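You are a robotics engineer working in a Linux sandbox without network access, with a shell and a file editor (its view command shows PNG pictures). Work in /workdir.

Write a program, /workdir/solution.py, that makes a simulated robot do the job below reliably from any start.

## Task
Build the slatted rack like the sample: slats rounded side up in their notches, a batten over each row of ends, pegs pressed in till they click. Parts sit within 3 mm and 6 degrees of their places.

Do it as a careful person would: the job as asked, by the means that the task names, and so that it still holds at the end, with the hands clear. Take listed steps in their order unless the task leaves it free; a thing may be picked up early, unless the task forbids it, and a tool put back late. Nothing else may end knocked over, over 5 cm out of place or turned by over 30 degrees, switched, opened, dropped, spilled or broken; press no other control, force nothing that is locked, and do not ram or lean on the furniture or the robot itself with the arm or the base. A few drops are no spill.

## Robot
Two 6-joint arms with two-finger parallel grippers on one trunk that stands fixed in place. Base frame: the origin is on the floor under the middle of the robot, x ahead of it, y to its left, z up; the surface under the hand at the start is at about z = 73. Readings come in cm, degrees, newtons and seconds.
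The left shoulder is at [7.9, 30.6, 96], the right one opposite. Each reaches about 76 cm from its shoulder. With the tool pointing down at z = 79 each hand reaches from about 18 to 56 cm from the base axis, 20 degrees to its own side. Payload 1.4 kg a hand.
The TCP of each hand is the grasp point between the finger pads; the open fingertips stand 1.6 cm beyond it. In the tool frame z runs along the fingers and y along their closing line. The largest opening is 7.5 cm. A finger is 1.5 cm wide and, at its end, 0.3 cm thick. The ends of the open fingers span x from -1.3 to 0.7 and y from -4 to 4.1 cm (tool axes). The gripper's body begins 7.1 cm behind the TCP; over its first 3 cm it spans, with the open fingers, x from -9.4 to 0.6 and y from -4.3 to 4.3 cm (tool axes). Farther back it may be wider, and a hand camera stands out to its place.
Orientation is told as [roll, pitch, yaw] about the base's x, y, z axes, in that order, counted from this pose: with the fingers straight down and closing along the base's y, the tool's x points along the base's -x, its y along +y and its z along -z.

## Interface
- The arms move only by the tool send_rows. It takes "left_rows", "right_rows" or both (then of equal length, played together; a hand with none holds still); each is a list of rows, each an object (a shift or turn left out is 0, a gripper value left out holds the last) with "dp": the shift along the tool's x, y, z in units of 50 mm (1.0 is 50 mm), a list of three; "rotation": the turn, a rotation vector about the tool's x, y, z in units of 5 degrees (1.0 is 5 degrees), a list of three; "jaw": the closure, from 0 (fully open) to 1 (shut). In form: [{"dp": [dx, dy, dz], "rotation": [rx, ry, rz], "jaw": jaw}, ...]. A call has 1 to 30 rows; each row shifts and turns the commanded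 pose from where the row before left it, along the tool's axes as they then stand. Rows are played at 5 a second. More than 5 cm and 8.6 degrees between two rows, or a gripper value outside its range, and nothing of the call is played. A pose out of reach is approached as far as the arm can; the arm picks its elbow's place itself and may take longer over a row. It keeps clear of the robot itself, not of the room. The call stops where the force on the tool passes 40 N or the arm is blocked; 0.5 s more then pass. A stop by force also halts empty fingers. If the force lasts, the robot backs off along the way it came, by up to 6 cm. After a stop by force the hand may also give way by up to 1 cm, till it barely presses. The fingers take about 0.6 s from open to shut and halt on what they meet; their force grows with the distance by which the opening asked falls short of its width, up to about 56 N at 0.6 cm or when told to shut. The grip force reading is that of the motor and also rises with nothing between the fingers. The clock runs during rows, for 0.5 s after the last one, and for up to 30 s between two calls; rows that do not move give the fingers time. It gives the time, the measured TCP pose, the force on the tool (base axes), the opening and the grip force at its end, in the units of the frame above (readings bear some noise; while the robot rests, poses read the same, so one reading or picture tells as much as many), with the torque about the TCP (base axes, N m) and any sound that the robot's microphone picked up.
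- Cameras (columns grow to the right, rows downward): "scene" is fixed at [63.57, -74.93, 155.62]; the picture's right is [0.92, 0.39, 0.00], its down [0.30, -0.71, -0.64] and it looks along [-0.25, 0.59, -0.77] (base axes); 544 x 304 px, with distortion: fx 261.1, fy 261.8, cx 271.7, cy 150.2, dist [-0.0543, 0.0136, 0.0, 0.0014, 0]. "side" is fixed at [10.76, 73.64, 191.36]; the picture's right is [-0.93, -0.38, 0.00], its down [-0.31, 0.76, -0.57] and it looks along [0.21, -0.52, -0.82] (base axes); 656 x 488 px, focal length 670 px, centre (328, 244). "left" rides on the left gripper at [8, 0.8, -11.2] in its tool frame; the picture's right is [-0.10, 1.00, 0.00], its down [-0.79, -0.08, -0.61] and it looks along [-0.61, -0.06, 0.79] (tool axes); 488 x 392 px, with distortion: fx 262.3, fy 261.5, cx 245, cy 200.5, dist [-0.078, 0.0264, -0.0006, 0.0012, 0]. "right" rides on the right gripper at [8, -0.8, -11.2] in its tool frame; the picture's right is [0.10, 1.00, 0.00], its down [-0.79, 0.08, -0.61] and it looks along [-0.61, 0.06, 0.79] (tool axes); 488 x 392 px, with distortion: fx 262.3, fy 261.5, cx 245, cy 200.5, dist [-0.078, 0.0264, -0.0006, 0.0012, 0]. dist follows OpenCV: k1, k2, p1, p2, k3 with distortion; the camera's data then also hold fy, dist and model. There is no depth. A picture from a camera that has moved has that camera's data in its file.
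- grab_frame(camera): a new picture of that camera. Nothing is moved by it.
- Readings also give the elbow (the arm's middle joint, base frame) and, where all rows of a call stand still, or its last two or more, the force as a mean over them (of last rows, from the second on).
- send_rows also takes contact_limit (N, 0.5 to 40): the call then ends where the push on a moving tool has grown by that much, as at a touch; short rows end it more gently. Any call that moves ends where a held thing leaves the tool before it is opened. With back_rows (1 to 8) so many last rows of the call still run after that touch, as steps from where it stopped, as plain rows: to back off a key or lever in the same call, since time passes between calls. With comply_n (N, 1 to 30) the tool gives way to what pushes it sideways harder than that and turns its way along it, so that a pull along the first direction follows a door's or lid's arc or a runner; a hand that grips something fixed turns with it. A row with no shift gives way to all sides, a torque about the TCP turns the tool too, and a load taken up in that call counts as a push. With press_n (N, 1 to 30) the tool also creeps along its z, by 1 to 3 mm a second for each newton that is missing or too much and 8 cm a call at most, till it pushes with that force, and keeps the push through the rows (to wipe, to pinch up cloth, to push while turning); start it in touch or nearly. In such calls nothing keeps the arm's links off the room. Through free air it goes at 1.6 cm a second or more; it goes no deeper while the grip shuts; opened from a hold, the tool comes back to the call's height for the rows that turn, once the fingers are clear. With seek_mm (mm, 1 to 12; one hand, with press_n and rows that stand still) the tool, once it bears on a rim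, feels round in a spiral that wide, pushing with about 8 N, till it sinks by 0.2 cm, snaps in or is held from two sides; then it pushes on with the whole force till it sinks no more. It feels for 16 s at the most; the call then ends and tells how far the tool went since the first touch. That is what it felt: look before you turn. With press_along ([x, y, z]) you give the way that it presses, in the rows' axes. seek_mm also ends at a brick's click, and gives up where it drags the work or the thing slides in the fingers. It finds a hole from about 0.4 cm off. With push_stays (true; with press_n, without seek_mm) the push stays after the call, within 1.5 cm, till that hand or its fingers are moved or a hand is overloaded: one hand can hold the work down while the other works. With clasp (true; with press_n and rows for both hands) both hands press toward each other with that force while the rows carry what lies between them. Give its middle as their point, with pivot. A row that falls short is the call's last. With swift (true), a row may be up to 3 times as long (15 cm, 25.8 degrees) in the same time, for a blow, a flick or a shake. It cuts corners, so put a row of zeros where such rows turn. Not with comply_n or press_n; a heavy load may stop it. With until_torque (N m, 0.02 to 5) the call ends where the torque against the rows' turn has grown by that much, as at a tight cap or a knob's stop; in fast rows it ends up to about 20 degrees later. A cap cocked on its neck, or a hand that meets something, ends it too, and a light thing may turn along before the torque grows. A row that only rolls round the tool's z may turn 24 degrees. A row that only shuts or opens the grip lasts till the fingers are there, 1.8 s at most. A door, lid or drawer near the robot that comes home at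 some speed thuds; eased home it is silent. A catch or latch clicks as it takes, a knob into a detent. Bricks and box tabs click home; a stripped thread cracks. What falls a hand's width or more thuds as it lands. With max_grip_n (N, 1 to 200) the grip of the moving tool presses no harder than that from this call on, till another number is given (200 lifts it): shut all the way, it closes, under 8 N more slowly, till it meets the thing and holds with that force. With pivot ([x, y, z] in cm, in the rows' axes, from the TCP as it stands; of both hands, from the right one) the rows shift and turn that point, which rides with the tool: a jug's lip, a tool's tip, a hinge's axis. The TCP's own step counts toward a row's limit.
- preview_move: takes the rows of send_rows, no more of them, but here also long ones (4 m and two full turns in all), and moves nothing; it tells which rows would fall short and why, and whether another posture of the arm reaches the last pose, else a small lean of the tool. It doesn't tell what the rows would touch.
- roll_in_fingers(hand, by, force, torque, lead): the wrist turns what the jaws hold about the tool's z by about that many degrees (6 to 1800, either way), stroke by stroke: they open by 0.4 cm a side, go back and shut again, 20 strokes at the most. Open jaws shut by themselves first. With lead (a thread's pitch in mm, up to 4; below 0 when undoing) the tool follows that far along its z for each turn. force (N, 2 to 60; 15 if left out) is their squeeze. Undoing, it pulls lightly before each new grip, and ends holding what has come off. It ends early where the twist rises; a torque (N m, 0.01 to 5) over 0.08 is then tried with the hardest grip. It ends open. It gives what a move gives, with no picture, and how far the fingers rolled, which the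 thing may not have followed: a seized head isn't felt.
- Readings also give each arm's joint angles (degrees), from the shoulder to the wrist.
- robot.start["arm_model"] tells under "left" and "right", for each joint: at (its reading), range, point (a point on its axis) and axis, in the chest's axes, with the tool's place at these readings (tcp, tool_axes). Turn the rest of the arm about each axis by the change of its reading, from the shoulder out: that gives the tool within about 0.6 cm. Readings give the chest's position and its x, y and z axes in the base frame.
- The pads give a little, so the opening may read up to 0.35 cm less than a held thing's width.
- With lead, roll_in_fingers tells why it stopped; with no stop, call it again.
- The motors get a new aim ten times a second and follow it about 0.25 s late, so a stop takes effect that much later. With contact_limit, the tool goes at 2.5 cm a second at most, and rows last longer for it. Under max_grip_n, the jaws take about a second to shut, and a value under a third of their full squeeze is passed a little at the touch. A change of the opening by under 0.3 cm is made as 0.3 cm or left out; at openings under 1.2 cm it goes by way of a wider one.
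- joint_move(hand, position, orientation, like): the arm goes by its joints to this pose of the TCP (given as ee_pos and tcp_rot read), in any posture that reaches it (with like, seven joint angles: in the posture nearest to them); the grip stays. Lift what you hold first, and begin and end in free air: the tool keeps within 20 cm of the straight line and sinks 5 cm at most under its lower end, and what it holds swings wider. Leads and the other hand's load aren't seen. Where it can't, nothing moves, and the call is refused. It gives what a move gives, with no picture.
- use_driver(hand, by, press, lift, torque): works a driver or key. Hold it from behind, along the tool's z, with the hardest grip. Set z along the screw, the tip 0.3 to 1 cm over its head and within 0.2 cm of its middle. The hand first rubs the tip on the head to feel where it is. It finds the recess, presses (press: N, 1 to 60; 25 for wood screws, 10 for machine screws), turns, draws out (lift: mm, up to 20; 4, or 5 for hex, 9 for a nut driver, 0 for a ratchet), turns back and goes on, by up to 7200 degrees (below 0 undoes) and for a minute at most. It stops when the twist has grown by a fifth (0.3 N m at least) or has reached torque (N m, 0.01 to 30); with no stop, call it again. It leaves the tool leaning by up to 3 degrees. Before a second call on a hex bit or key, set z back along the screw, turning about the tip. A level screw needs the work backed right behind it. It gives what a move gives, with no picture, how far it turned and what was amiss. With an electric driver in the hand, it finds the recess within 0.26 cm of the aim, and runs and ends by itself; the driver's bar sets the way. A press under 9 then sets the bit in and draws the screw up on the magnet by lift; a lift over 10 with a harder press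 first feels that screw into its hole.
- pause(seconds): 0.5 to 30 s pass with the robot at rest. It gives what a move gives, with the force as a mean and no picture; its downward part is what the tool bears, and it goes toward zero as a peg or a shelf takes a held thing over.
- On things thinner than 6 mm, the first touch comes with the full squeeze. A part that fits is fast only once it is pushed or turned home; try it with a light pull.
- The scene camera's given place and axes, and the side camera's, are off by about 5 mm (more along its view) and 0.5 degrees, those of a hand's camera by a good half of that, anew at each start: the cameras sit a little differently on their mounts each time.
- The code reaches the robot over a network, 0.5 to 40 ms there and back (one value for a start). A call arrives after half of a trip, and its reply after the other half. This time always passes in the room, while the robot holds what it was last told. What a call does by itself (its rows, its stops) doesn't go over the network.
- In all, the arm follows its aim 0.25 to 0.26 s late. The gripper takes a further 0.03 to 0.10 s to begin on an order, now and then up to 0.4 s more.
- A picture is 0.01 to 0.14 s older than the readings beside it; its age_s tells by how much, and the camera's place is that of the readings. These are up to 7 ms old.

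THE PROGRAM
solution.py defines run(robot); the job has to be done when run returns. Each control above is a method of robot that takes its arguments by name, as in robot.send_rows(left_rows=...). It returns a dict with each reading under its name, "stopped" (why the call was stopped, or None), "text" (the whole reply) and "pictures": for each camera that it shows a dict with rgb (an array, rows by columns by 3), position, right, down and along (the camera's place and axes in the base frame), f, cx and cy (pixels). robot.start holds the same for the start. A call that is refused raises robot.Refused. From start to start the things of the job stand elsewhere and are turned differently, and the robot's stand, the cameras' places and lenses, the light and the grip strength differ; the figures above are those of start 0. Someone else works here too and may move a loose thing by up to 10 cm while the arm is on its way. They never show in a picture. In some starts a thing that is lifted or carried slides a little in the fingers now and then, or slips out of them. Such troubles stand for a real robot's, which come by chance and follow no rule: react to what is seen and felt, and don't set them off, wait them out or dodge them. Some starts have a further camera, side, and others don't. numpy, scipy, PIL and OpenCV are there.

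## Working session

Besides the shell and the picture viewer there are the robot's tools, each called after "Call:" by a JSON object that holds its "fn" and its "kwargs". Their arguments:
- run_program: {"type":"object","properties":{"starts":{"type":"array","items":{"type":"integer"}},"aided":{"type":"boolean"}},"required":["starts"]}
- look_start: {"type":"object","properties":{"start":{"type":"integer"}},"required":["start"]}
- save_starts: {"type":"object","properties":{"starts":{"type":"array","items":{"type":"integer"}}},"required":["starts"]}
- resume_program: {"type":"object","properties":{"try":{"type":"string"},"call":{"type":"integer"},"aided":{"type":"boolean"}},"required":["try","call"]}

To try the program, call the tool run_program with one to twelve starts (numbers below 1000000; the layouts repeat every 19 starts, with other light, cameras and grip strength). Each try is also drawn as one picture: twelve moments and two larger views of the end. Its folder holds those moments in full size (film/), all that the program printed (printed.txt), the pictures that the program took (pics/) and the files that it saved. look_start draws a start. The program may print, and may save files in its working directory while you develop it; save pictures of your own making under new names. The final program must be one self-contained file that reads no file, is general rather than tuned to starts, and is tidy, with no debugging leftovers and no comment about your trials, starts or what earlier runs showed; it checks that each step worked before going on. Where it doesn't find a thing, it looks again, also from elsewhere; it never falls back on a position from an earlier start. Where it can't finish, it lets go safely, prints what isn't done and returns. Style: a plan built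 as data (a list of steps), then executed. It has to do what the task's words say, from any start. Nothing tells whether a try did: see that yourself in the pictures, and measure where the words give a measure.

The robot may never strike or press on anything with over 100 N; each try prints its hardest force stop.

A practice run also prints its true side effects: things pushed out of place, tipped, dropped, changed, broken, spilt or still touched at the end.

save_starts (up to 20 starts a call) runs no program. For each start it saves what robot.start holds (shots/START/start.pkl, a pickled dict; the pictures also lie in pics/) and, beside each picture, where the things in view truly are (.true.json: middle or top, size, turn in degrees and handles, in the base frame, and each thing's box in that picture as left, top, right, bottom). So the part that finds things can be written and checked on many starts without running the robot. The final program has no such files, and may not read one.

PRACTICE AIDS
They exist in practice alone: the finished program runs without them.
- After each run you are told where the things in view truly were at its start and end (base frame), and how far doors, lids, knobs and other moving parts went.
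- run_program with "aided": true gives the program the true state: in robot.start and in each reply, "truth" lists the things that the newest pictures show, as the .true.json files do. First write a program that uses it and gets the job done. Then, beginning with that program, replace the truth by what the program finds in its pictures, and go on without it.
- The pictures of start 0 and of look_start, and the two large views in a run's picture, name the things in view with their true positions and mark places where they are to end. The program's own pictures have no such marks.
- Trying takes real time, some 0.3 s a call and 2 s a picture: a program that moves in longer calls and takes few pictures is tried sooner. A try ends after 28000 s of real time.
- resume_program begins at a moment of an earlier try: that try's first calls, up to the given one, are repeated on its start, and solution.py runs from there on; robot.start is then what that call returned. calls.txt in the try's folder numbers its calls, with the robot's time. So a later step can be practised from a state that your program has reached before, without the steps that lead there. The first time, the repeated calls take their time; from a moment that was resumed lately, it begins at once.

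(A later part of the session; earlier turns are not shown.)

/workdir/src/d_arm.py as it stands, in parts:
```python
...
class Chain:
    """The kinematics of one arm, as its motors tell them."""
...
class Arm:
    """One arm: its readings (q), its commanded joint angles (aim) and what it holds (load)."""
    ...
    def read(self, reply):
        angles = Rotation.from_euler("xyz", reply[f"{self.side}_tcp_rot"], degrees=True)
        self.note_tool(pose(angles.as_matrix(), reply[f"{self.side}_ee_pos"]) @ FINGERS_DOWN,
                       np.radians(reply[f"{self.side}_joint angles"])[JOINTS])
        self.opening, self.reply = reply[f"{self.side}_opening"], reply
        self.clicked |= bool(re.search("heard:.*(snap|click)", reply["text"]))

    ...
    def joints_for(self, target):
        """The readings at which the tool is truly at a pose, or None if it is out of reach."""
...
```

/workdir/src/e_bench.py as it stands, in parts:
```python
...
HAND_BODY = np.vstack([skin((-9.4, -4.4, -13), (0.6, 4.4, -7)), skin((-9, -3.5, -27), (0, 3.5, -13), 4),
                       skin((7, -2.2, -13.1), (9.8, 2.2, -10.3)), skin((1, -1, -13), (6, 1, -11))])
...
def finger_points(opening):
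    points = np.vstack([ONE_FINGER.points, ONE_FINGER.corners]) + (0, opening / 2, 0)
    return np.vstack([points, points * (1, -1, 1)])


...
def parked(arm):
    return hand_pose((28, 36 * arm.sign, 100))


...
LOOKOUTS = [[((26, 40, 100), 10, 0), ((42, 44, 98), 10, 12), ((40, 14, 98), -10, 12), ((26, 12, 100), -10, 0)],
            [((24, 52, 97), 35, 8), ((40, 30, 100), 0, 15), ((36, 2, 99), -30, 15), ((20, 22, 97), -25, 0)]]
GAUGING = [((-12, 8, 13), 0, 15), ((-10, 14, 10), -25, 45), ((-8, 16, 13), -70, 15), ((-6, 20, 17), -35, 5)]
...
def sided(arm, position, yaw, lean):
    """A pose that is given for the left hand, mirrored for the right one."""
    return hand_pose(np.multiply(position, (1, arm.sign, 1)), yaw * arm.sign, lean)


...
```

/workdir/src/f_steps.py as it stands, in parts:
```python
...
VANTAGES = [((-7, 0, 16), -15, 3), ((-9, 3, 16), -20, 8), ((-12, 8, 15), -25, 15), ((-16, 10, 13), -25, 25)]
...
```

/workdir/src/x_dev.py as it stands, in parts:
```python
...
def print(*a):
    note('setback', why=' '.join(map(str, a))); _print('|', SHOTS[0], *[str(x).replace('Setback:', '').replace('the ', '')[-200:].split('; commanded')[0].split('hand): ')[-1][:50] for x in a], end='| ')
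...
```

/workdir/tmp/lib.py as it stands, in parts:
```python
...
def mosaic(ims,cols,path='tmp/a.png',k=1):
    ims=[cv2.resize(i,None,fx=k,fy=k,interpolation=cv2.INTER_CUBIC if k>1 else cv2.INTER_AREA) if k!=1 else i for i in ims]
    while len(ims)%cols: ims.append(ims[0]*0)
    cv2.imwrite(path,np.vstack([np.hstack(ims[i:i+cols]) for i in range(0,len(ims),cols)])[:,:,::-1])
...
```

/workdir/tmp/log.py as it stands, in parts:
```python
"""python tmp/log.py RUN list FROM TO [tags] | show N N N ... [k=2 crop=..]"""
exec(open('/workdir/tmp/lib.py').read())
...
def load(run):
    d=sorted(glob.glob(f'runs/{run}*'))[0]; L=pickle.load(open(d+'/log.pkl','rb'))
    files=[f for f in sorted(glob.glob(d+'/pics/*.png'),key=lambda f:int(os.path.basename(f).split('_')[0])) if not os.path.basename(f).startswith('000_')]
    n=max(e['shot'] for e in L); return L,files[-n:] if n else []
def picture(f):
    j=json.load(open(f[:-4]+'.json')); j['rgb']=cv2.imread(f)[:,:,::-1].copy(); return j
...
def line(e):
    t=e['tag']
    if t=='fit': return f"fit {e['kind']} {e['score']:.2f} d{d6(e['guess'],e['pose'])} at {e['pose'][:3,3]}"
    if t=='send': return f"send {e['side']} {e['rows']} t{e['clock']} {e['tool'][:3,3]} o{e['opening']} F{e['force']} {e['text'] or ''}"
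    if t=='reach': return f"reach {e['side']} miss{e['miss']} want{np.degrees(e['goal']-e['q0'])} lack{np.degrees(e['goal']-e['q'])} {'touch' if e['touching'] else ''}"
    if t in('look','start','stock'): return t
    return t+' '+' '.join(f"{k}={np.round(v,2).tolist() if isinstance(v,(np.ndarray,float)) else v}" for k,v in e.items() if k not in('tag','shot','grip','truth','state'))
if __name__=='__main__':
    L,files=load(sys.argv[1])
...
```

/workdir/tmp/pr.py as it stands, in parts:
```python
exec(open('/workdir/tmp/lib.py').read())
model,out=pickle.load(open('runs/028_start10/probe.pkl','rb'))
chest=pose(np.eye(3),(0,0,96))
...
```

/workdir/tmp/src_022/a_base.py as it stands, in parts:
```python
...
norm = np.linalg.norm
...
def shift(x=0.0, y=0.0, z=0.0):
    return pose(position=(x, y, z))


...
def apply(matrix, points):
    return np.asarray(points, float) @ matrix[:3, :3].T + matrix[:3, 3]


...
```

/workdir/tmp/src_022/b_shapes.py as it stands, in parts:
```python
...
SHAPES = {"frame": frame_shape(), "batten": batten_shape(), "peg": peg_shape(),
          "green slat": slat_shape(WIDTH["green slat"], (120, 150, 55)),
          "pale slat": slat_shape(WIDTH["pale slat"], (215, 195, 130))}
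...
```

View /workdir/start0/pics/000_side.png

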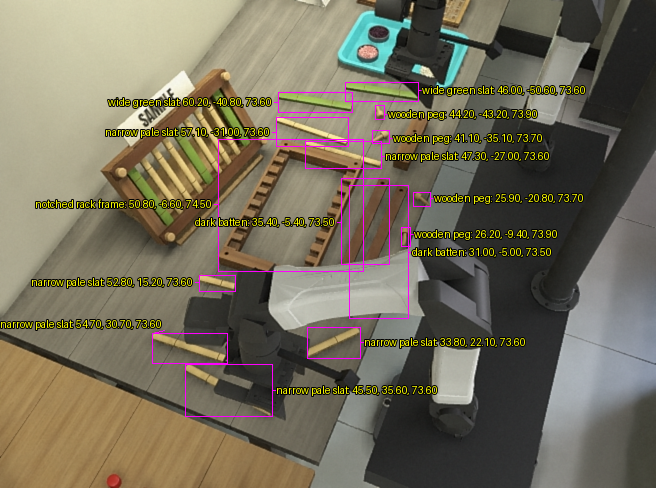

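```bash
cd /workdir && cat tmp/lay.py tmp/lib.py tmp/far.py; ls tmp shots runs; python - <<'E'
import pickle
s=pickle.load(open('shots/0/start.pkl','rb'))
import json
print(json.dumps(s['arm_model']['left']))
print(s.keys())
E
```

```text
exec(open('/workdir/tmp/lib.py').read())
ims=[]
for s in range(19):
    tr={}
    for f in glob.glob(f'shots/{s}/pics/*.true.json'):
        for t in json.load(open(f))['things']: tr[(t['name'],tuple(t['centre']))]=t
    im=np.full((300,520,3),255,np.uint8); k=3.6
    P=lambda p:(int(260-p[1]*k),int(320-p[0]*k))
    for y in (-30.6,30.6): cv2.circle(im,P((7.9,y)),int(62*k),(220,220,220),1)
    for t in tr.values():
        a,b=t['size'][:2]; c=apply(shift(*t['centre'])@turn('z',t['yaw']),[(-a/2,-b/2,0),(a/2,-b/2,0),(a/2,b/2,0),(-a/2,b/2,0)])
        col=(0,160,0) if 'green' in t['name'] else (200,170,0) if 'pale' in t['name'] else (255,0,0) if 'peg' in t['name'] else (100,50,0) if 'batten' in t['name'] else (0,0,0) if 'frame' in t['name'] else (0,0,255)
        cv2.polylines(im,[np.array([P(p) for p in c])],True,col,1)
    cv2.putText(im,str(s),(5,20),0,.7,(0,0,0),2); cv2.rectangle(im,(0,0),(519,299),(0,0,0),1); ims.append(im)
    if s==2: print(set(t['name'] for t in tr.values()))
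mosaic(ims,4)
import sys,pickle,glob,json,time,os
os.chdir('/workdir')
for f in sorted(glob.glob('src/[a-w]_*.py')): exec(compile(open(f).read(),f,'exec'))
np.set_printoptions(precision=2,suppress=True,linewidth=170)
def mosaic(ims,cols,path='tmp/a.png',k=1):
    ims=[cv2.resize(i,None,fx=k,fy=k,interpolation=cv2.INTER_CUBIC if k>1 else cv2.INTER_AREA) if k!=1 else i for i in ims]
    while len(ims)%cols: ims.append(ims[0]*0)
    cv2.imwrite(path,np.vstack([np.hstack(ims[i:i+cols]) for i in range(0,len(ims),cols)])[:,:,::-1])
def draw(view,things,others=(),k=2,crop=None,mask=False):
    im=cv2.resize(np.clip(view.image-4,0,255).astype(np.uint8),None,fx=k,fy=k,interpolation=cv2.INTER_CUBIC)
    if mask:
        cs,_=cv2.findContours(cv2.resize(view.hidden,None,fx=k,fy=k,interpolation=0),cv2.RETR_LIST,cv2.CHAIN_APPROX_SIMPLE); cv2.drawContours(im,cs,-1,(0,200,255),1)
    for t in things:
        idx,steps,sides=expected_edges(view,t,list(others)+list(things))
        if not len(idx): continue
        px,ac,_=image_edges(view,t,idx); off=find_edges(view,t,px,ac,steps,sides,2)
        for p,o in zip(px,off):
            x,y=((p+.5)*k-.5).round().astype(int); im[max(y-(k>1),0):y+1,max(x-(k>1),0):x+1]=(0,0,255) if abs(o)<0.9 else (255,0,0)
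    if crop: im=im[crop[1]*k:crop[3]*k,crop[0]*k:crop[2]*k]
    return im
def true_things(tr):
    out=[]
    for t in tr:
        n=t['name']; x,y,z=t['centre']
        if 'frame' in n: out.append(Thing('frame',shift(x,y,z-1.5)@turn('z',(t['yaw']+180)%180-90)))
        elif 'slat' in n: out.append(Thing('green slat' if 'green' in n else 'pale slat',shift(x,y,z-.6)@turn('z',(t['yaw']+180)%180-90)))
        elif 'batten' in n: out.append(Thing('batten',shift(x,y,z-.5)@turn('z',t['yaw'])))
        else: out.append(Thing('peg',shift(x,y,z)@turn('z',t['yaw'])))
    return out
exec(open('/workdir/tmp/lib.py').read())
class R:
    def __init__(s,st): s.start=st
    def grab_frame(s,camera): return s.start
for s in range(19):
    st=pickle.load(open(f'shots/{s}/start.pkl','rb')); arms=[Arm(R(st),k) for k in('right','left')]
    fr=[t for t in true_things(json.load(open(f'shots/{s}/pics/000_scene.true.json'))['things']) if t.kind=='frame'][0]
    out=[]
    for y in(-HOLE_Y,HOLE_Y):
        p=apply(fr.pose,(HOLE_X,y,5.5)); best=(99,)
        for a in arms:
            for lean in range(0,50,2):
                d=p[:2]-a.chain.points[0,:2]; yaw=np.degrees(np.arctan2(d[1],d[0]))
                q=a.joints_for(hand_pose(p,yaw,lean))
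                if q is not None and a.slack(q)>1:
                    lever=abs(a.chain.jacobian(q)[1][2][3]); best=min(best,(round(norm(d),1),a.side,lean,round(lever,1),round(np.degrees(q[2])))); break
        out.append(tuple(float(b) if not isinstance(b,str) else b for b in best))
    print(s,fr.centre[:2],out, np.round(st['chest position'],1))
runs:
002_start0
003_start0
003_start3
004_start0
005_start0
006_start0
007_start0
008_start1
008_start14
008_start2
008_start6
008_start9
009_start0
010_start0
011_start0
012_start0
013_start0
014_start0
015_start0
016_start0
017_start0
018_start0
019_start0
020_start0
021_start0
022_start0
023_start0
024_start0
025_start0
026_start0
027_start1
027_start10
027_start11
027_start12
027_start2
027_start3
027_start4
027_start5
027_start6
027_start7
027_start8
027_start9
028_start10
029_start1
030_start1
031_start1
032_start1
033_start1

shots:
0
1
10
11
12
13
14
15
16
17
18
2
3
4
5
6
7
8
9

tmp:
a.png
b.png
bench_fit.py
c_vision_old.py
cal.py
cal_008_start1.pkl
cal_008_start14.pkl
cal_008_start2.pkl
cal_008_start6.pkl
cal_008_start9.pkl
e1.py
e2.py
ed.py
far.py
fit1.py
fits.pkl
fits2.pkl
found.pkl
g1.py
g2.py
g3.py
geo.py
geofit.py
lay.py
lefta.png
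leftb.png
lib.py
log.py
ls.py
m.py
mk.py
o1.txt
o2.txt
p1.py
p2.py
pr.py
pr2.py
press.py
probe.py
r.py
r1.py
rect.py
righta.png
rightb.png
rows.pkl
sidea.png
sideb.png
src_022
t.py
t1.py
t2.py
t3.py
t4.py
t5.py
t6.py
t7.py
t8.py
t9.py
zoom.py
{"at": [-17.32, 6.95, 0.0, 103.86, 69.46, 90.63, -17.13], "range": [[-148.0, 173.0], [-88.0, 118.0], [0.0, 0.0], [2.0, 175.0], [-88.0, 88.0], [2.0, 178.0], [-118.0, 118.0]], "point": [[6.0, 30.0, -4.09], [7.91, 30.59, 0.0], [7.91, 30.59, 0.0], [10.96, 31.54, 26.21], [34.86, 39.0, 23.11], [38.6, 40.16, 15.69], [34.8, 39.02, 12.18]], "axis": [[0.0, 0.0, -1.0], [-0.2977, 0.9547, 0.0], [0.0, 0.0, 0.0], [-0.2977, 0.9547, 0.0], [-0.2977, 0.9547, 0.0], [0.9547, 0.2977, -0.0047], [0.0077, -0.009, 0.9999]], "slides": [false, false, false, false, false, false, false], "tcp": [30.3, 39.12, -0.89], "tool_axes": [[-1.0, -0.0033, 0.0077], [-0.0032, 1.0, 0.009], [-0.0077, 0.009, -0.9999]]}
dict_keys(['stopped', 'text', 'clock', 'left_ee_pos', 'left_tcp_rot', 'left_ft_force', 'left_torque', 'left_opening', 'left_finger_force', 'left_joint angles', 'left_elbow', 'right_ee_pos', 'right_tcp_rot', 'right_ft_force', 'right_torque', 'right_opening', 'right_finger_force', 'right_joint angles', 'right_elbow', 'chest position', 'chest axes', 'pictures', 'arm_model'])
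```

```bash
cd /workdir && python tmp/lay.py && python tmp/far.py && cp -r src tmp/src_033
```

```text
{'wooden peg', 'wide green slat', 'dark batten', 'notched rack frame', 'narrow pale slat'}
0 [50.8 -6.6] [(54.5, 'right', 14.0, 2.1, 25.0), (56.5, 'left', 20.0, 4.7, 34.0)] [-0.  0. 96.]
1 [58.3  1.2] [(60.8, 'right', 30.0, 8.8, 32.0), (64.0, 'left', 38.0, 12.0, 33.0)] [-0.  0. 96.]
2 [51.5  0. ] [(55.8, 'right', 18.0, 3.8, 31.0), (55.8, 'left', 18.0, 3.8, 31.0)] [-0.  0. 96.]
3 [52.7 -4.2] [(56.1, 'right', 18.0, 3.8, 26.0), (58.1, 'left', 24.0, 6.4, 35.0)] [ 0.  0. 96.]
4 [56.8 -9.3] [(59.3, 'right', 26.0, 7.2, 31.0), (64.0, 'left', 38.0, 12.0, 34.0)] [ 0. -0. 96.]
5 [55.1 -1.4] [(59.6, 'right', 26.0, 7.2, 24.0), (59.0, 'left', 26.0, 7.2, 34.0)] [-0.  0. 96.]
6 [56.5 -5. ] [(59.8, 'right', 28.0, 8.0, 35.0), (62.0, 'left', 32.0, 9.6, 27.0)] [-0.  0. 96.]
7 [51.5  2.7] [(57.1, 'right', 22.0, 5.5, 36.0), (54.6, 'left', 16.0, 3.0, 36.0)] [ 0.  0. 96.]
8 [ 48.8 -10.6] [(52.1, 'right', 10.0, 0.4, 35.0), (56.2, 'left', 18.0, 3.8, 24.0)] [ 0. -0. 96.]
9 [53.3 -1.5] [(56.3, 'right', 20.0, 4.7, 36.0), (58.9, 'left', 26.0, 7.2, 36.0)] [-0.  0. 96.]
10 [46.9  4.5] [(53.1, 'right', 12.0, 1.2, 34.0), (50.0, 'left', 4.0, 2.2, 28.0)] [ 0.  0. 96.]
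11 [56.   3.9] [(60.5, 'right', 30.0, 8.8, 36.0), (60.0, 'left', 28.0, 8.0, 32.0)] [ 0. -0. 96.]
12 [56.5  0. ] [(60.7, 'right', 30.0, 8.8, 34.0), (60.7, 'left', 30.0, 8.8, 34.0)] [ 0.  0. 96.]
13 [56.5 -5. ] [(59.8, 'right', 28.0, 8.0, 35.0), (62.0, 'left', 32.0, 9.6, 27.0)] [-0. -0. 96.]
14 [51.8  3.8] [(56.8, 'right', 20.0, 4.7, 29.0), (55.6, 'left', 18.0, 3.8, 34.0)] [ 0.  0. 96.]
15 [56.8 -5.4] [(59.1, 'right', 26.0, 7.2, 34.0), (63.3, 'left', 36.0, 11.2, 32.0)] [ 0. -0. 96.]
16 [49.  -4.9] [(51.7, 'right', 8.0, 0.5, 28.0), (55.5, 'left', 18.0, 3.8, 36.0)] [ 0. -0. 96.]
17 [46.1  8.4] [(52.8, 'right', 12.0, 1.2, 36.0), (49.6, 'left', 4.0, 2.2, 35.0)] [-0.  0. 96.]
18 [52.2  0.8] [(55.1, 'right', 16.0, 3.0, 29.0), (57.8, 'left', 22.0, 5.5, 26.0)] [-0.  0. 96.]
```

View /workdir/tmp/a.png

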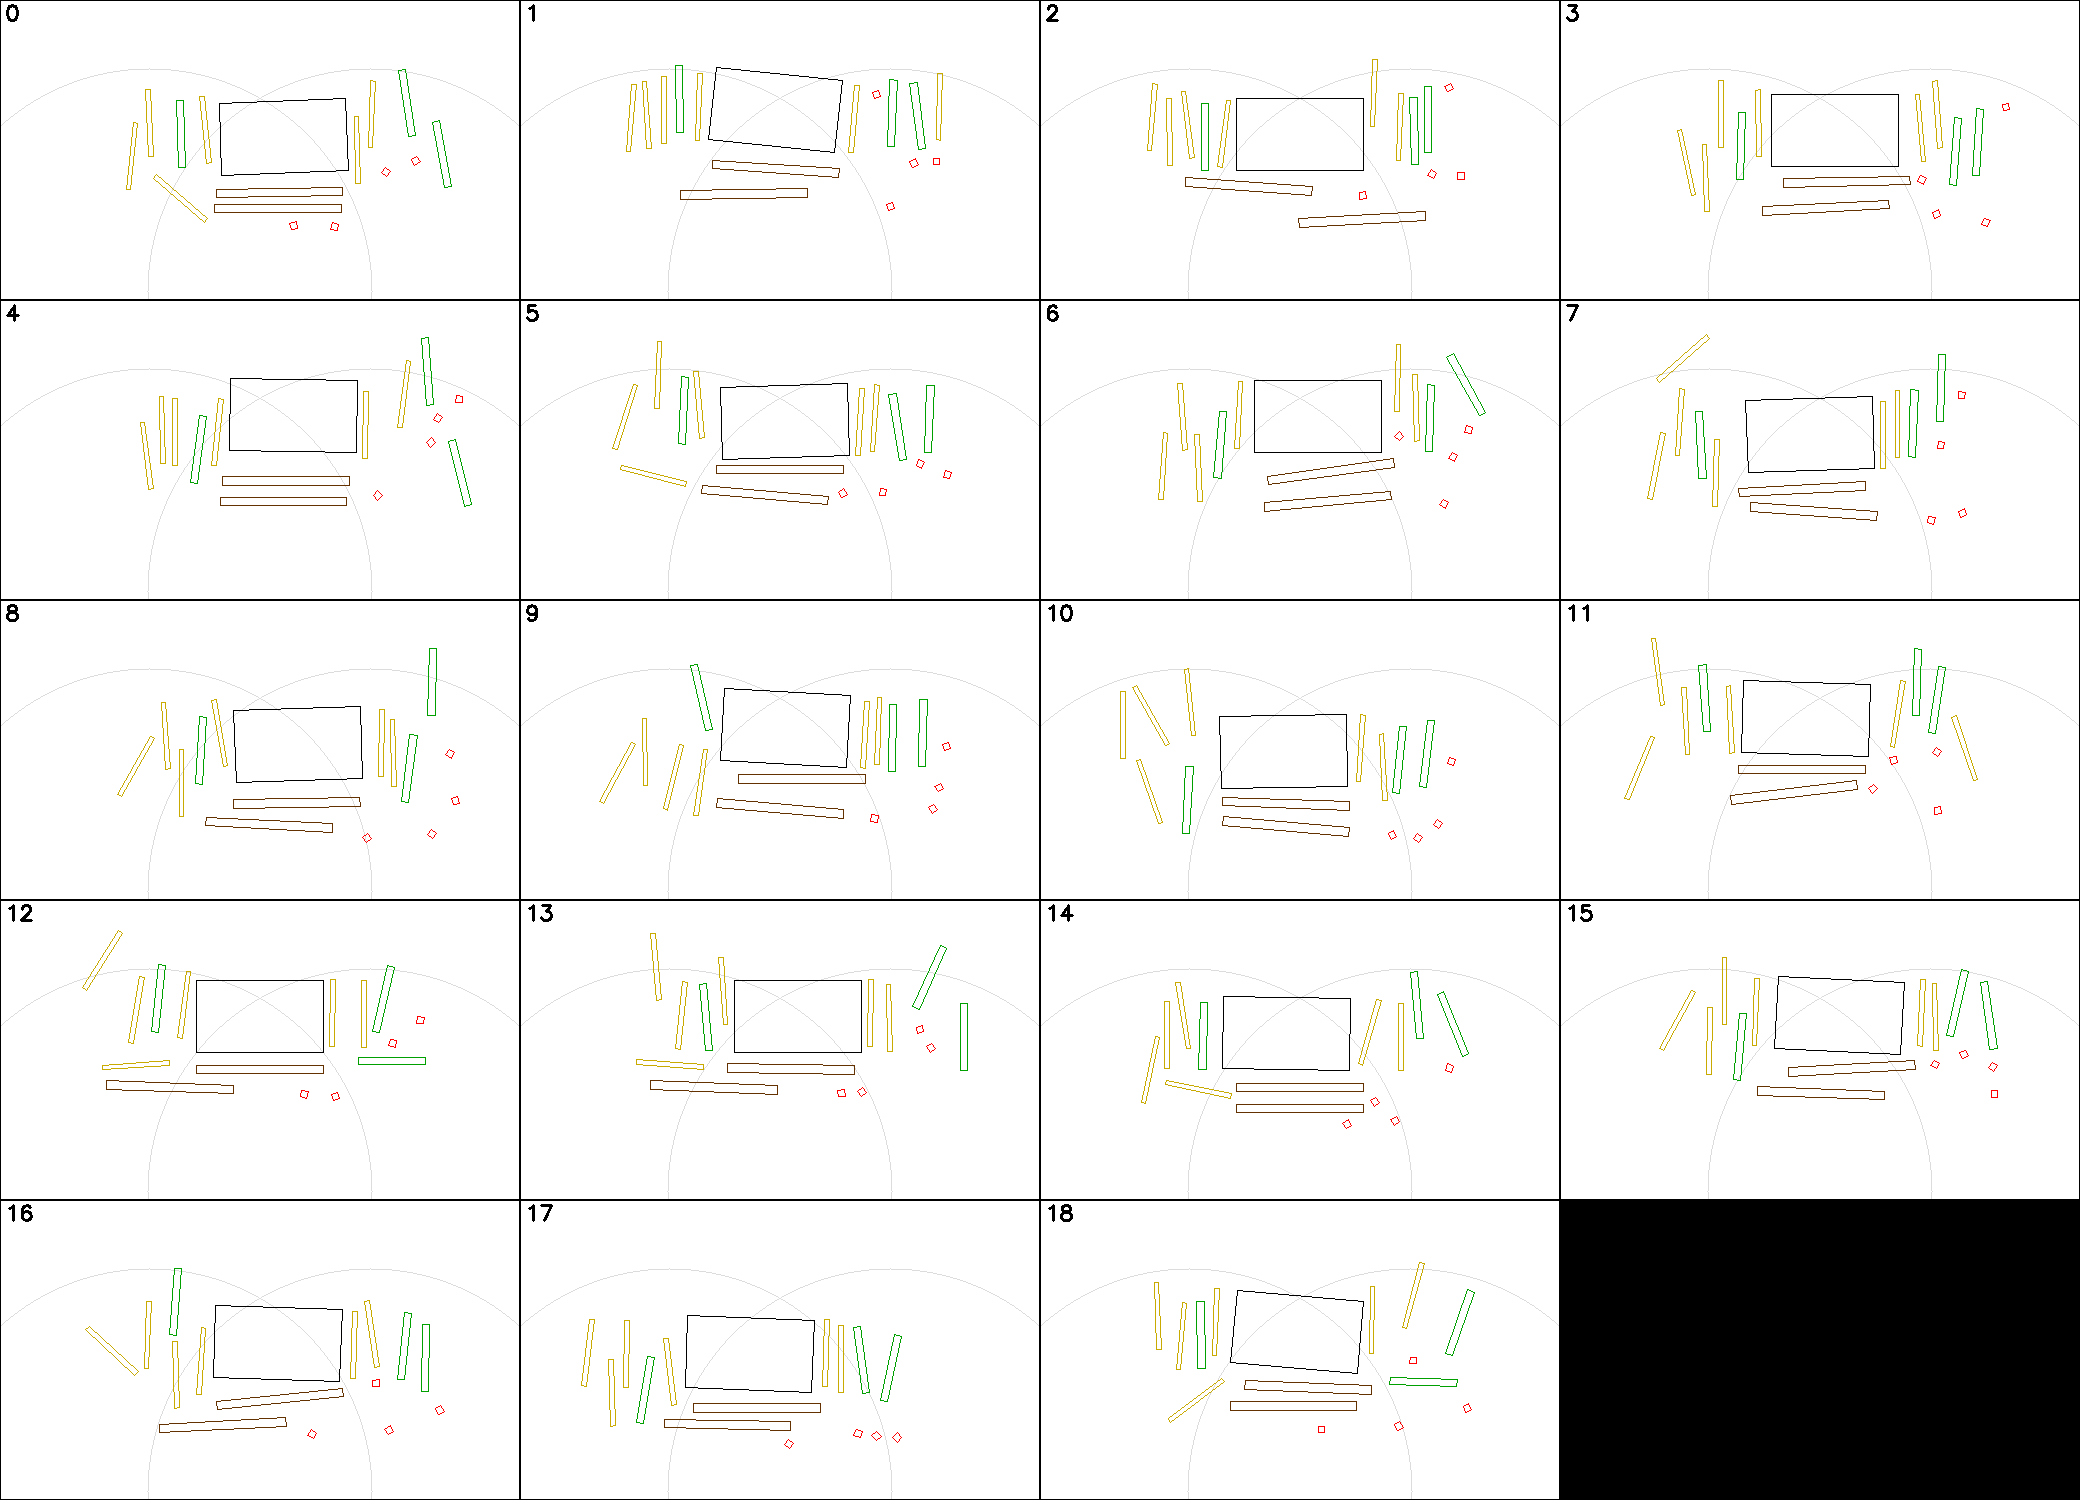

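```bash
cd /workdir && cat > tmp/t.py <<'E'
exec(open('tmp/log.py').read().split("if __name__")[0])
class R:
    def __init__(s,st): s.start=st
    def grab_frame(s,camera): return s.start
st=pickle.load(open('shots/0/start.pkl','rb')); arm=Arm(R(st),'left')
def show(n,T):
    q=arm.joints_for(T); print(n,None if q is None else np.degrees(q).round())
show('park',parked(arm))
for L in sum(LOOKOUTS,[]): show(L,sided(arm,*L))
for fx,fy in ((46,8),(52,0),(58,1),(57,-9)):
    print(fx,fy)
    for g in GAUGING+VANTAGES: show(g,shift(fx,fy,73)@sided(arm,*g))
ims=[]
for s in range(1,13):
    L,files=load(f'027_start{s}/' if 0 else f'027_start{s}')
    e=[e for e in L if e['tag']=='stock']
    im=np.full((146,280,3),255,np.uint8)
    if e:
        c=e[0]['clutter']; im[c==0]=(200,0,200)
    im=cv2.resize(im,None,fx=2,fy=2,interpolation=0)
    for k,p in (e[0]['things'] if e else []):
        pts=apply(p,SHAPES[k].corners)[:,:2]; px=((pts-(12,-70))*4)[:,::-1].astype(np.int32)
        cv2.polylines(im,[cv2.convexHull(px)],True,(0,0,0),1)
    im=im[::-1,::-1].copy(); cv2.putText(im,str(s),(5,20),0,.7,(0,0,0),2); cv2.rectangle(im,(0,0),(559,291),(0,0,0),1); ims.append(im)
mosaic(ims,3)
E
python tmp/t.py
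```

```text
park [-13.  -1. 100.  80.  90. -13.]
((26, 40, 100), 10, 0) [-24.  -2. 101.  80.  90. -14.]
((42, 44, 98), 10, 12) [-21.  24.  74.  70.  88. -11.]
((40, 14, 98), -10, 12) [25. 21. 77. 69. 93. 15.]
((26, 12, 100), -10, 0) [38.  7. 91. 81. 90. 28.]
((24, 52, 97), 35, 8) [-50.   4. 101.  66.  88. -15.]
((40, 30, 100), 0, 15) [ 0. 10. 87. 67. 90.  0.]
((36, 2, 99), -30, 15) [43. 27. 67. 71. 93. 13.]
((20, 22, 97), -25, 0) [ 29. -15. 119.  75.  90.   4.]
46 8
((-12, 8, 13), 0, 15) [ 27.  11. 119.  36.  97.  26.]
((-10, 14, 10), -25, 45) [ 11.  -2. 155. -18.  80. -10.]
((-8, 16, 13), -70, 15) [ 11.  15. 114.  43.  77. -59.]
((-6, 20, 17), -35, 5) [  6.  21.  96.  58.  88. -29.]
((-7, 0, 16), -15, 3) [32. 36. 76. 64. 91. 17.]
((-9, 3, 16), -20, 8) [31. 24. 94. 53. 92. 11.]
((-12, 8, 15), -25, 15) [ 27.   8. 117.  38.  90.   2.]
((-16, 10, 13), -25, 25) [ 27.  -7. 140.  21.  91.   2.]
52 0
((-12, 8, 13), 0, 15) [33. 29. 93. 44. 98. 32.]
((-10, 14, 10), -25, 45) [ 24.  14. 137. -16.  89.  -1.]
((-8, 16, 13), -70, 15) [ 20.  30.  92.  47.  79. -49.]
((-6, 20, 17), -35, 5) [ 15.  37.  71.  66.  88. -20.]
((-7, 0, 16), -15, 3) None
((-9, 3, 16), -20, 8) [35. 47. 56. 68. 92. 15.]
((-12, 8, 15), -25, 15) [33. 27. 92. 45. 92.  8.]
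((-16, 10, 13), -25, 25) [ 34.  12. 119.  23.  94.   9.]
58 1
((-12, 8, 13), 0, 15) [28. 39. 77. 49. 97. 27.]
((-10, 14, 10), -25, 45) [ 18.  22. 123. -12.  85.  -5.]
((-8, 16, 13), -70, 15) [ 16.  42.  72.  56.  78. -53.]
((-6, 20, 17), -35, 5) [ 12.  56.  38.  80.  88. -22.]
((-7, 0, 16), -15, 3) None
((-9, 3, 16), -20, 8) None
((-12, 8, 15), -25, 15) [28. 38. 75. 51. 91.  3.]
((-16, 10, 13), -25, 25) [ 28.  21. 107.  26.  91.   3.]
57 -9
((-12, 8, 13), 0, 15) [39. 52. 54. 61. 99. 38.]
((-10, 14, 10), -25, 45) [ 33.  28. 114.  -8.  95.   6.]
((-8, 16, 13), -70, 15) [ 28.  49.  59.  59.  80. -41.]
((-6, 20, 17), -35, 5) None
((-7, 0, 16), -15, 3) None
((-9, 3, 16), -20, 8) None
((-12, 8, 15), -25, 15) [38. 51. 52. 61. 93. 13.]
((-16, 10, 13), -25, 25) [41. 31. 92. 31. 97. 14.]
```

View /workdir/tmp/a.png

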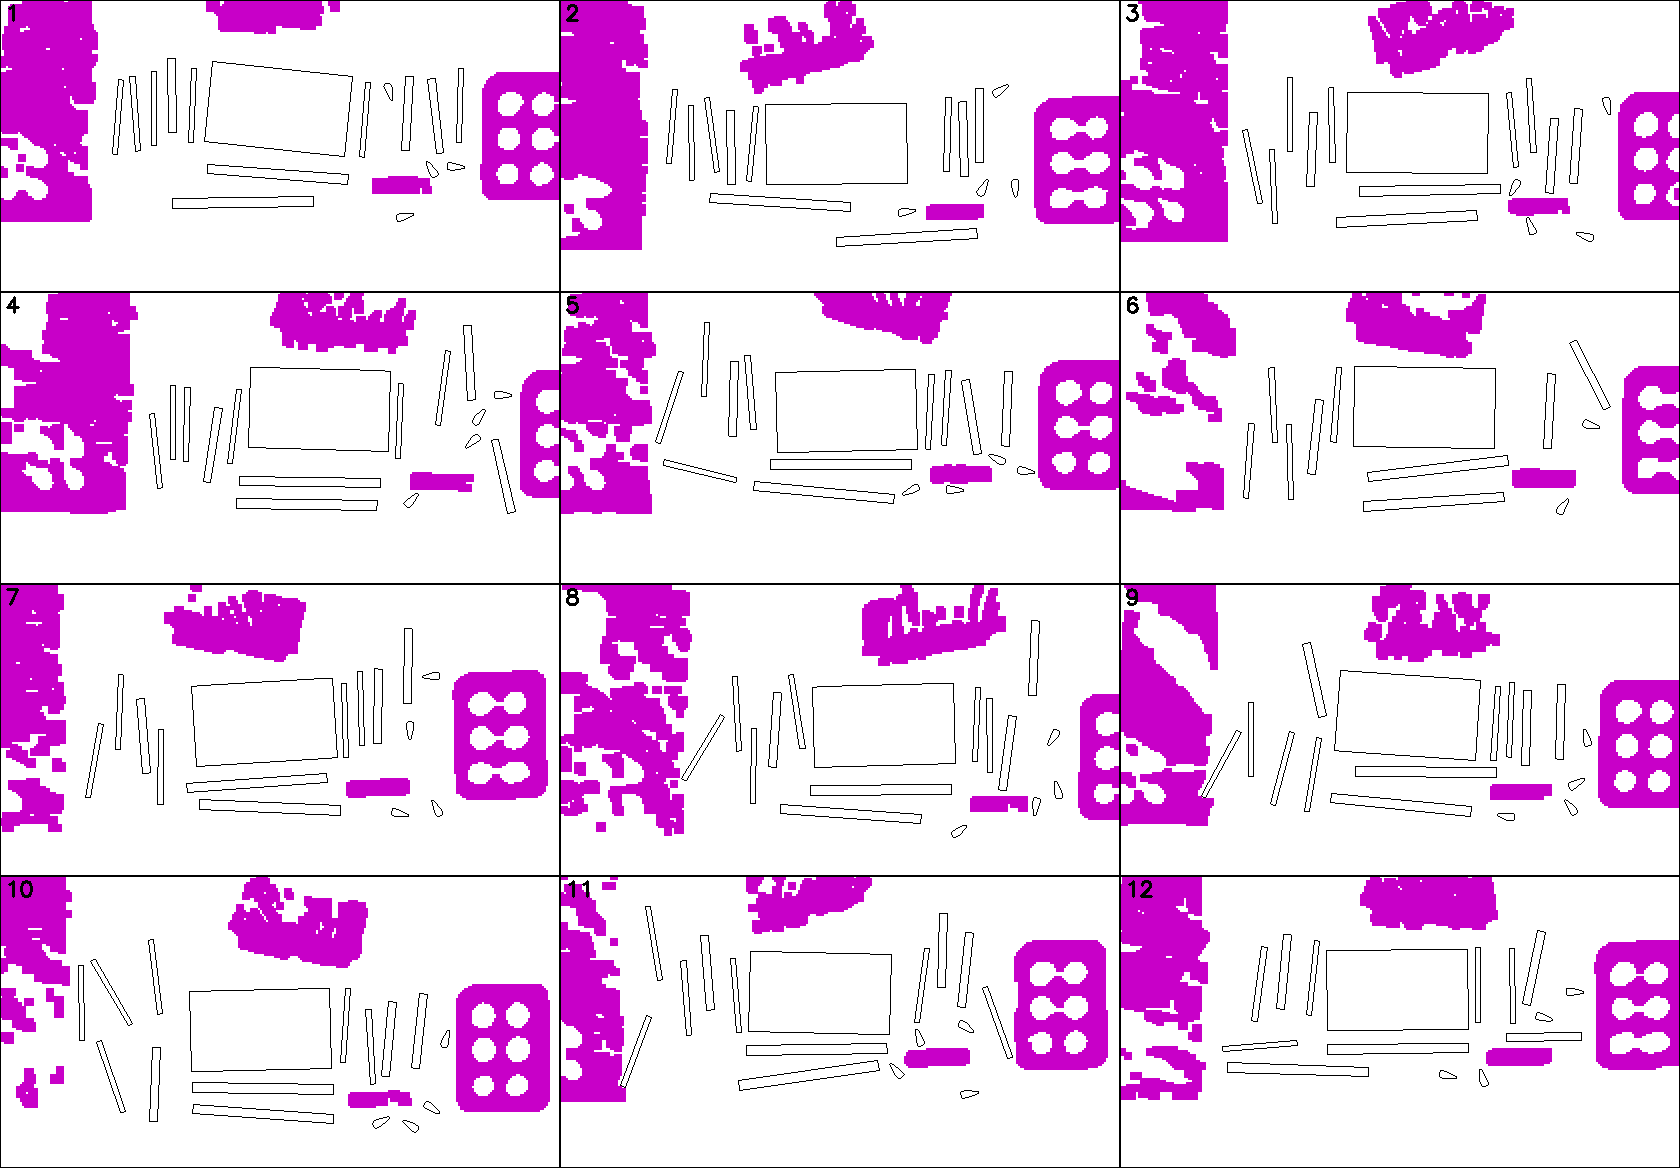

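```bash
cd /workdir && python - <<'E'
exec(open('tmp/log.py').read().split("if __name__")[0])
import collections
c=collections.Counter()
for d in sorted(glob.glob('runs/027*')):
    L=pickle.load(open(d+'/log.pkl','rb'))
    for e in L:
        if e['tag']=='send':
            for t in e['text']: c[re.sub(r'[-\d.]+','#',t)[:260]]+=1
for k,v in c.most_common(30): print(v,k)
P=pickle.load(open('runs/028_start10/probe.pkl','rb')); print(type(P),len(P)); print(P[0]); 
c=collections.Counter(re.sub(r'[-\d.]+','#',str(p[-1]))[:300] for p in P)
for k,v in c.most_common(8): print(v,k)
E
cat tmp/probe.py; grep -n -i -m5 "body" runs/027_start10/calls.txt; head -c 600 runs/027_start10/calls.txt
```

```text
306 stops so far: #
6 heard: snap
6 stopped in row # (left hand): the arm was blocked (hand on something outside); the commanded pose is now the measured one
2 stopped in row # (left hand): the arm was blocked; the commanded pose is now the measured one
1 stopped in row # (right hand): the held thing left the tool; the commanded pose is now the measured one
<class 'tuple'> 2
{'left': {'at': [27.84, 10.11, 0.0, 92.96, 76.67, 89.5, 27.73], 'range': [[-148.0, 173.0], [-88.0, 118.0], [0.0, 0.0], [2.0, 175.0], [-88.0, 88.0], [2.0, 178.0], [-118.0, 118.0]], 'point': [[6.0, 30.0, -4.09], [7.77, 29.06, 0.0], [7.77, 29.06, 0.0], [11.86, 26.9, 25.99], [34.17, 15.12, 26.3], [37.69, 13.26, 18.92], [34.2, 15.07, 15.37]], 'axis': [[0.0, 0.0, -1.0], [0.467, 0.8842, 0.0], [0.0, 0.0, 0.0], [0.467, 0.8842, 0.0], [0.467, 0.8842, 0.0], [0.8842, -0.467, 0.0047], [0.0, 0.0099, 1.0]], 'slides': [False, False, False, False, False, False, False], 'tcp': [29.8, 14.95, 2.27], 'tool_axes': [[-1.0, 0.002, -0.0001], [0.002, 1.0, -0.0099], [0.0, -0.0099, -1.0]]}, 'right': {'at': [30.91, 15.43, 0.0, 92.75, 71.5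, 89.62, 30.82], 'range': [[-148.0, 173.0], [-88.0, 118.0], [0.0, 0.0], [2.0, 175.0], [-88.0, 88.0], [2.0, 178.0], [-118.0, 118.0]], 'point': [[6.0, -30.0, -4.09], [7.71, -28.97, 0.0], [7.71, -28.97, 0.0], [13.74, -25.36, 25.45], [35.32, -12.44, 23.5], [38.74, -10.39, 16.13], [35.36, -12.39, 12.58]], 'axis': [[0.0, 0.0, 1.0], [-0.5138, 0.8579, 0.0], [0.0, 0.0, 0.0], [-0.5138, 0.8579, 0.0], [-0.5138, 0.8579, 0.0], [-0.8579, -0.5138, -0.0056], [0.0014, 0.0086, -1.0]], 'slides': [False, False, False, False, False, False, False], 'tcp': [30.98, -12.29, -0.53], 'tool_axes': [[-1.0, -0.0017, -0.0014], [-0.0017, 1.0, 0.0086], [0.0014, 0.0086, -1.0]]}}
def run(robot):
    rng = np.random.default_rng(1); out = []
    arms = [Arm(robot, 'right'), Arm(robot, 'left')]
    for arm in arms: arm.go_by_joints(parked(arm))
    n = 0
    while n < 900:
        arm = arms[n % 4 == 3]
        p = (rng.uniform(16, 42), arm.sign * rng.uniform(-8, 52), rng.uniform(74, 84))
        tool = hand_pose(p, rng.uniform(-150, 150), rng.choice([-39, -30, -10, 10, 22, 32, 42]))
        arm.errors.values = Errors.USUAL * 0
        q = arm.joints_for(tool)
        if q is None: continue
        n += 1
        poses = [arm.chain.forward(arm.aim + (q - arm.aim) * s) for s in np.linspace(0, 1, 7)]
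        steps = [untwist(inverse(a) @ b) for a, b in zip(poses, poses[1:])]
        rows = [{"dp": list(s[:3] / 5), "rotation": list(np.degrees(s[3:]) / 5)} for s in steps]
        try: r = robot.preview_move(**{arm.side + '_rows': rows}); text = r['text']
        except robot.Refused as e: text = 'REFUSED ' + str(e)
        out.append((arm.side, q, tool, text))
    pickle.dump((robot.start['arm_model'], out), open('probe.pkl', 'wb'))
    seen = set()
    for o in out:
        k = re.sub(r'[-\d.]+', '#', o[3])[:200]
        if k not in seen and len(seen) < 6: seen.add(k); _print(o[3][:500])
1 0.1 s grab_frame
2 0.1 s grab_frame
3 0.9 s joint_move
4 1.6 s joint_move
5 2.8 s joint_move
6 4.0 s joint_move
7 5.2 s send_rows
8 5.2 s grab_frame
9 7.3 s send_rows
10 7.3 s grab_frame
11 10.7 s send_rows
12 10.8 s grab_frame
13 12.7 s send_rows
14 12.8 s grab_frame
15 15.5 s send_rows
16 16.6 s send_rows
17 16.7 s grab_frame
18 18.8 s send_rows
19 18.9 s grab_frame
20 22.2 s send_rows
21 22.3 s grab_frame
22 24.2 s send_rows
23 24.2 s grab_frame
24 27.0 s send_rows
25 32.8 s send_rows
26 32.9 s grab_frame
27 36.2 s send_rows
28 36.2 s grab_frame
29 40.1 s send_rows
30 40.1 s grab_frame
31Traceback (most recent call last):
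  File "<stdin>", line 11, in <module>
    self.update(iterable, **kwds)
    ~~~~~~~~~~~^^^^^^^^^^^^^^^^^^
    _count_elements(self, iterable)
    ~~~~~~~~~~~~~~~^^^^^^^^^^^^^^^^
  File "<stdin>", line 11, in <genexpr>
KeyError: -1
```

```bash
cd /workdir && cat > tmp/t.py <<'E'
exec(open('tmp/log.py').read().split("if __name__")[0])
import collections
M,P=pickle.load(open('runs/028_start10/probe.pkl','rb'))
c=collections.Counter(re.sub(r'[-\d.]+','#',str(p[-1]))[:330] for p in P)
for k,v in c.most_common(4): print(v,k)
from scipy.optimize import minimize
chains={s:Chain(M[s],shift(z=96)) for s in M}
bad=np.array(["robot's body" in p[3] for p in P]); print(bad.sum())
def feats(p):
    side,q,tool,_=p; ch=chains[side]; pts=apply(tool,np.vstack([HAND_BODY,finger_points(3)]))
    return norm(pts[:,:2]-ch.points[0,:2],axis=1).min(), norm(pts[:,:2],axis=1).min(), pts[:,0].min(), np.degrees(q[2]), np.degrees(q[3]),np.degrees(q[0]),np.degrees(q[1])
F=np.array([feats(p) for p in P])
for a in (13,14,15,16,17,18):
  for b in (16,18,20):
    for e in (145,150,155):
        pred=(F[:,0]<a)|(F[:,1]<b)|(F[:,3]>e)
        print(a,b,e,'missed',(bad&~pred).sum(),'false',(pred&~bad).sum(),end=' | ')
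    print()
pred=(F[:,0]<15)|(F[:,1]<18)|(F[:,3]>150)
print(F[bad&~pred])
for a in (12,14,16,18,20): print(a,(bad&(F[:,2]>=a)).sum(),(~bad&(F[:,2]<a)).sum())
E
python tmp/t.py
```

```text
690 every row is in reach
78 right hand would fall short: row # (row #: the arm would meet the robot's body; short by # cm and # degrees; no clear posture reaches the last pose from here; it does with the tool turned by [#, #, #] degrees about the base axes)
45 right hand would fall short: row # (row #: the arm would meet the robot's body; short by # cm and # degrees; no clear posture reaches the last pose from here)
28 right hand would fall short: row #, # (row #: the arm would meet the robot's body; short by # cm and # degrees; no clear posture reaches the last pose from here)
210
13 16 145 missed 20 false 116 | 13 16 150 missed 29 false 90 | 13 16 155 missed 37 false 77 | 
13 18 145 missed 12 false 130 | 13 18 150 missed 19 false 105 | 13 18 155 missed 25 false 92 | 
13 20 145 missed 6 false 156 | 13 20 150 missed 12 false 132 | 13 20 155 missed 18 false 119 | 
14 16 145 missed 18 false 123 | 14 16 150 missed 23 false 101 | 14 16 155 missed 28 false 92 | 
14 18 145 missed 10 false 137 | 14 18 150 missed 13 false 115 | 14 18 155 missed 18 false 106 | 
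14 20 145 missed 4 false 163 | 14 20 150 missed 6 false 142 | 14 20 155 missed 11 false 133 | 
15 16 145 missed 17 false 130 | 15 16 150 missed 20 false 116 | 15 16 155 missed 23 false 112 | 
15 18 145 missed 9 false 144 | 15 18 150 missed 10 false 130 | 15 18 155 missed 13 false 126 | 
15 20 145 missed 4 false 169 | 15 20 150 missed 5 false 155 | 15 20 155 missed 8 false 151 | 
16 16 145 missed 14 false 139 | 16 16 150 missed 16 false 130 | 16 16 155 missed 17 false 129 | 
16 18 145 missed 8 false 153 | 16 18 150 missed 8 false 144 | 16 18 155 missed 9 false 143 | 
16 20 145 missed 3 false 177 | 16 20 150 missed 3 false 168 | 16 20 155 missed 4 false 167 | 
17 16 145 missed 13 false 161 | 17 16 150 missed 15 false 156 | 17 16 155 missed 15 false 156 | 
17 18 145 missed 8 false 175 | 17 18 150 missed 8 false 170 | 17 18 155 missed 8 false 170 | 
17 20 145 missed 3 false 198 | 17 20 150 missed 3 false 193 | 17 20 155 missed 3 false 193 | 
18 16 145 missed 10 false 185 | 18 16 150 missed 12 false 183 | 18 16 155 missed 12 false 183 | 
18 18 145 missed 5 false 199 | 18 18 150 missed 5 false 197 | 18 18 155 missed 5 false 197 | 
18 20 145 missed 0 false 221 | 18 20 150 missed 0 false 219 | 18 20 155 missed 0 false 219 | 
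[[ 18.    43.24  16.02 139.69  31.7  -23.45  22.6 ]
 [ 31.06  18.35  15.56  91.91  50.4   67.62  44.24]
 [ 19.17  18.45  15.18 140.42   4.65  37.55  20.53]
 [ 17.8   42.18  15.89 141.87  29.57 -24.07  19.75]
 [ 15.59  24.61  17.27 127.78  53.32  11.91  30.5 ]
 [ 23.91  18.05  17.62 126.38   9.63  56.47  28.75]
 [ 15.93  42.68   9.54 147.87  29.88 -51.97   6.06]
 [ 19.83  19.52  17.82 143.99   8.39  37.75  18.41]
 [ 17.09  42.99  13.53 140.09  36.53 -49.51  16.18]
 [ 20.17  18.54  17.96 105.44  57.64  60.51  44.47]]
12 103 25
14 62 56
16 20 97
18 0 160
20 0 228
```

```bash
cd /workdir && python - <<'E'
exec(open('tmp/log.py').read().split("if __name__")[0])
L,files=load('027_start5')
i=[k for k,e in enumerate(L) if e['tag']=='send' and any('left the tool' in t for t in e['text'])][0]
for e in L[i-14:i+4]:
    if e['tag'] not in('look','reach'): print(e['shot'],line(e)[:210])
n=L[i]['shot']
def tr(e): return {(t['name'],tuple(t['centre']),t['yaw'],tuple(t['size'])) for t in e['truth']} if e.get('truth') else set()
a=[e for e in L[:i] if e['tag']=='look'][-1]; 
print(a['truth'][0])
after=set().union(*[tr(e) for e in [e for e in L[i:] if e['tag']=='look'][:8]])
print(sorted(t for t in after if 'peg' in t[0] or 'slat' in t[0]))
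E
grep -c . runs/027_start5/printed.txt; ls runs/027_start5
```

```text
17 fit green slat 1.00 d[-0.1  -0.12 -0.22 -0.04  0.13 -0.43] at [ 55.71 -41.76  72.75]
17 send right 3 t85.1 [ 51.06 -41.48  76.9 ] o3.33 F[-0.9, 0.0, 1.1] 
18 fit green slat 0.98 d[ 0.01  0.1   0.02 -0.05  0.08  0.09] at [ 55.72 -41.66  72.77]
18 send right 7 t87.2 [ 51.01 -41.4   74.95] o3.33 F[-0.3, 0.7, 0.0] 
18 send right 5 t88.8 [ 51.13 -41.49  74.96] o3.33 F[2.3, -0.4, -1.3] 
18 send right 5 t90.3 [ 51.21 -41.43  74.63] o3.33 F[-1.9, -0.1, 1.0] 
18 send right 3 t91.7 [ 51.16 -41.43  74.56] o1.88 F[-0.5, -0.3, 1.7] 
18 send right 9 t93.7 [ 51.11 -41.46  78.32] o0.0 F[0.0, 0.0, -2.1] ['stopped in row 8 (right hand): the held thing left the tool; the commanded pose is now the measured one']
18 setback why=Setback: right arm stopped: stopped in row 8 (right hand): the held thing left the tool; the commanded pose is now the measured one
18 send right 8 t95.8 [ 50.87 -41.41  85.34] o0.0 F[-0.1, 1.1, -1.9] 
18 send right 12 t99.7 [ 28.01 -35.85  99.97] o0.0 F[1.5, -0.2, 1.3] 
{'name': 'notched rack frame', 'centre': [55.1, -1.4, 74.5], 'size': [35.2, 20.0, 3.0], 'yaw': -88.0, 'tilt': 0, 'foot_top_z': [73.0, 76.0]}
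[('narrow pale slat', (40.1, 35.2, 73.6), 166.0, (1.3, 18.6, 1.2)), ('narrow pale slat', (55.0, -22.2, 73.6), -93.0, (1.3, 18.6, 1.2)), ('narrow pale slat', (56.0, -26.3, 73.6), -94.0, (1.3, 18.6, 1.2)), ('narrow pale slat', (56.4, 43.0, 73.6), -108.0, (1.3, 18.6, 1.2)), ('narrow pale slat', (59.8, 22.5, 73.6), -85.0, (1.3, 18.6, 1.2)), ('narrow pale slat', (68.0, 33.8, 73.6), -92.0, (1.3, 18.6, 1.2)), ('wide green slat', (53.7, -32.7, 73.6), -81.0, (2.0, 18.6, 1.2)), ('wide green slat', (55.7, -41.4, 73.6), 88.0, (2.0, 18.6, 1.2)), ('wide green slat', (58.2, 26.8, 73.6), -92.0, (2.0, 18.6, 1.2)), ('wooden peg', (35.2, -17.4, 73.7), 121.0, (1.8, 1.8, 4.2)), ('wooden peg', (35.5, -28.6, 73.9), -95.0, (1.8, 1.8, 4.2)), ('wooden peg', (40.3, -46.5, 73.9), -105.0, (1.8, 1.8, 4.2)), ('wooden peg', (43.3, -39.0, 73.7), 65.0, (1.8, 1.8, 4.2))]
1
calls.txt
film
film.png
log.pkl
pics
printed.txt
solution.py
```

```bash
cd /workdir && cat > tmp/t.py <<'E'
exec(open('tmp/log.py').read().split("if __name__")[0])
ims=[]
for run,ns in (('027_start6',(1,2,3)),('027_start9',(5,6,7))):
    L,files=load(run)
    ims+=[picture(files[n-1])['rgb'] for n in ns]
    print([ (e['shot'],e['why'][:70]) for e in L if e['tag']=='setback'])
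mosaic(ims,3)
E
python tmp/t.py
```

```text
[(37, 'Setback: the pale slat is not to be seen in the fingers'), (37, 'Setback: no free spot for the pale slat'), (37, 'Setback: the left arm does not reach'), (37, 'Setback: the left arm does not reach'), (37, 'Setback: the left arm does not reach'), (37, 'Setback: the left arm does not reach'), (37, 'Setback: the left arm does not reach'), (37, 'Setback: the left arm does not reach')]
[(31, 'Setback: the pale slat is not where it was'), (69, 'Setback: the pale slat is not where it was'), (78, 'Setback: the pale slat is not where it was'), (88, 'Setback: the pale slat is not where it was'), (97, 'Setback: the pale slat is not where it was'), (106, 'Setback: the pale slat is not where it was'), (115, 'Setback: the pale slat is not where it was'), (125, 'Setback: the pale slat is not where it was'), (125, 'Not done: seat_slat (slat 7 from the right), seat_slat (slat 8 from th')]
```

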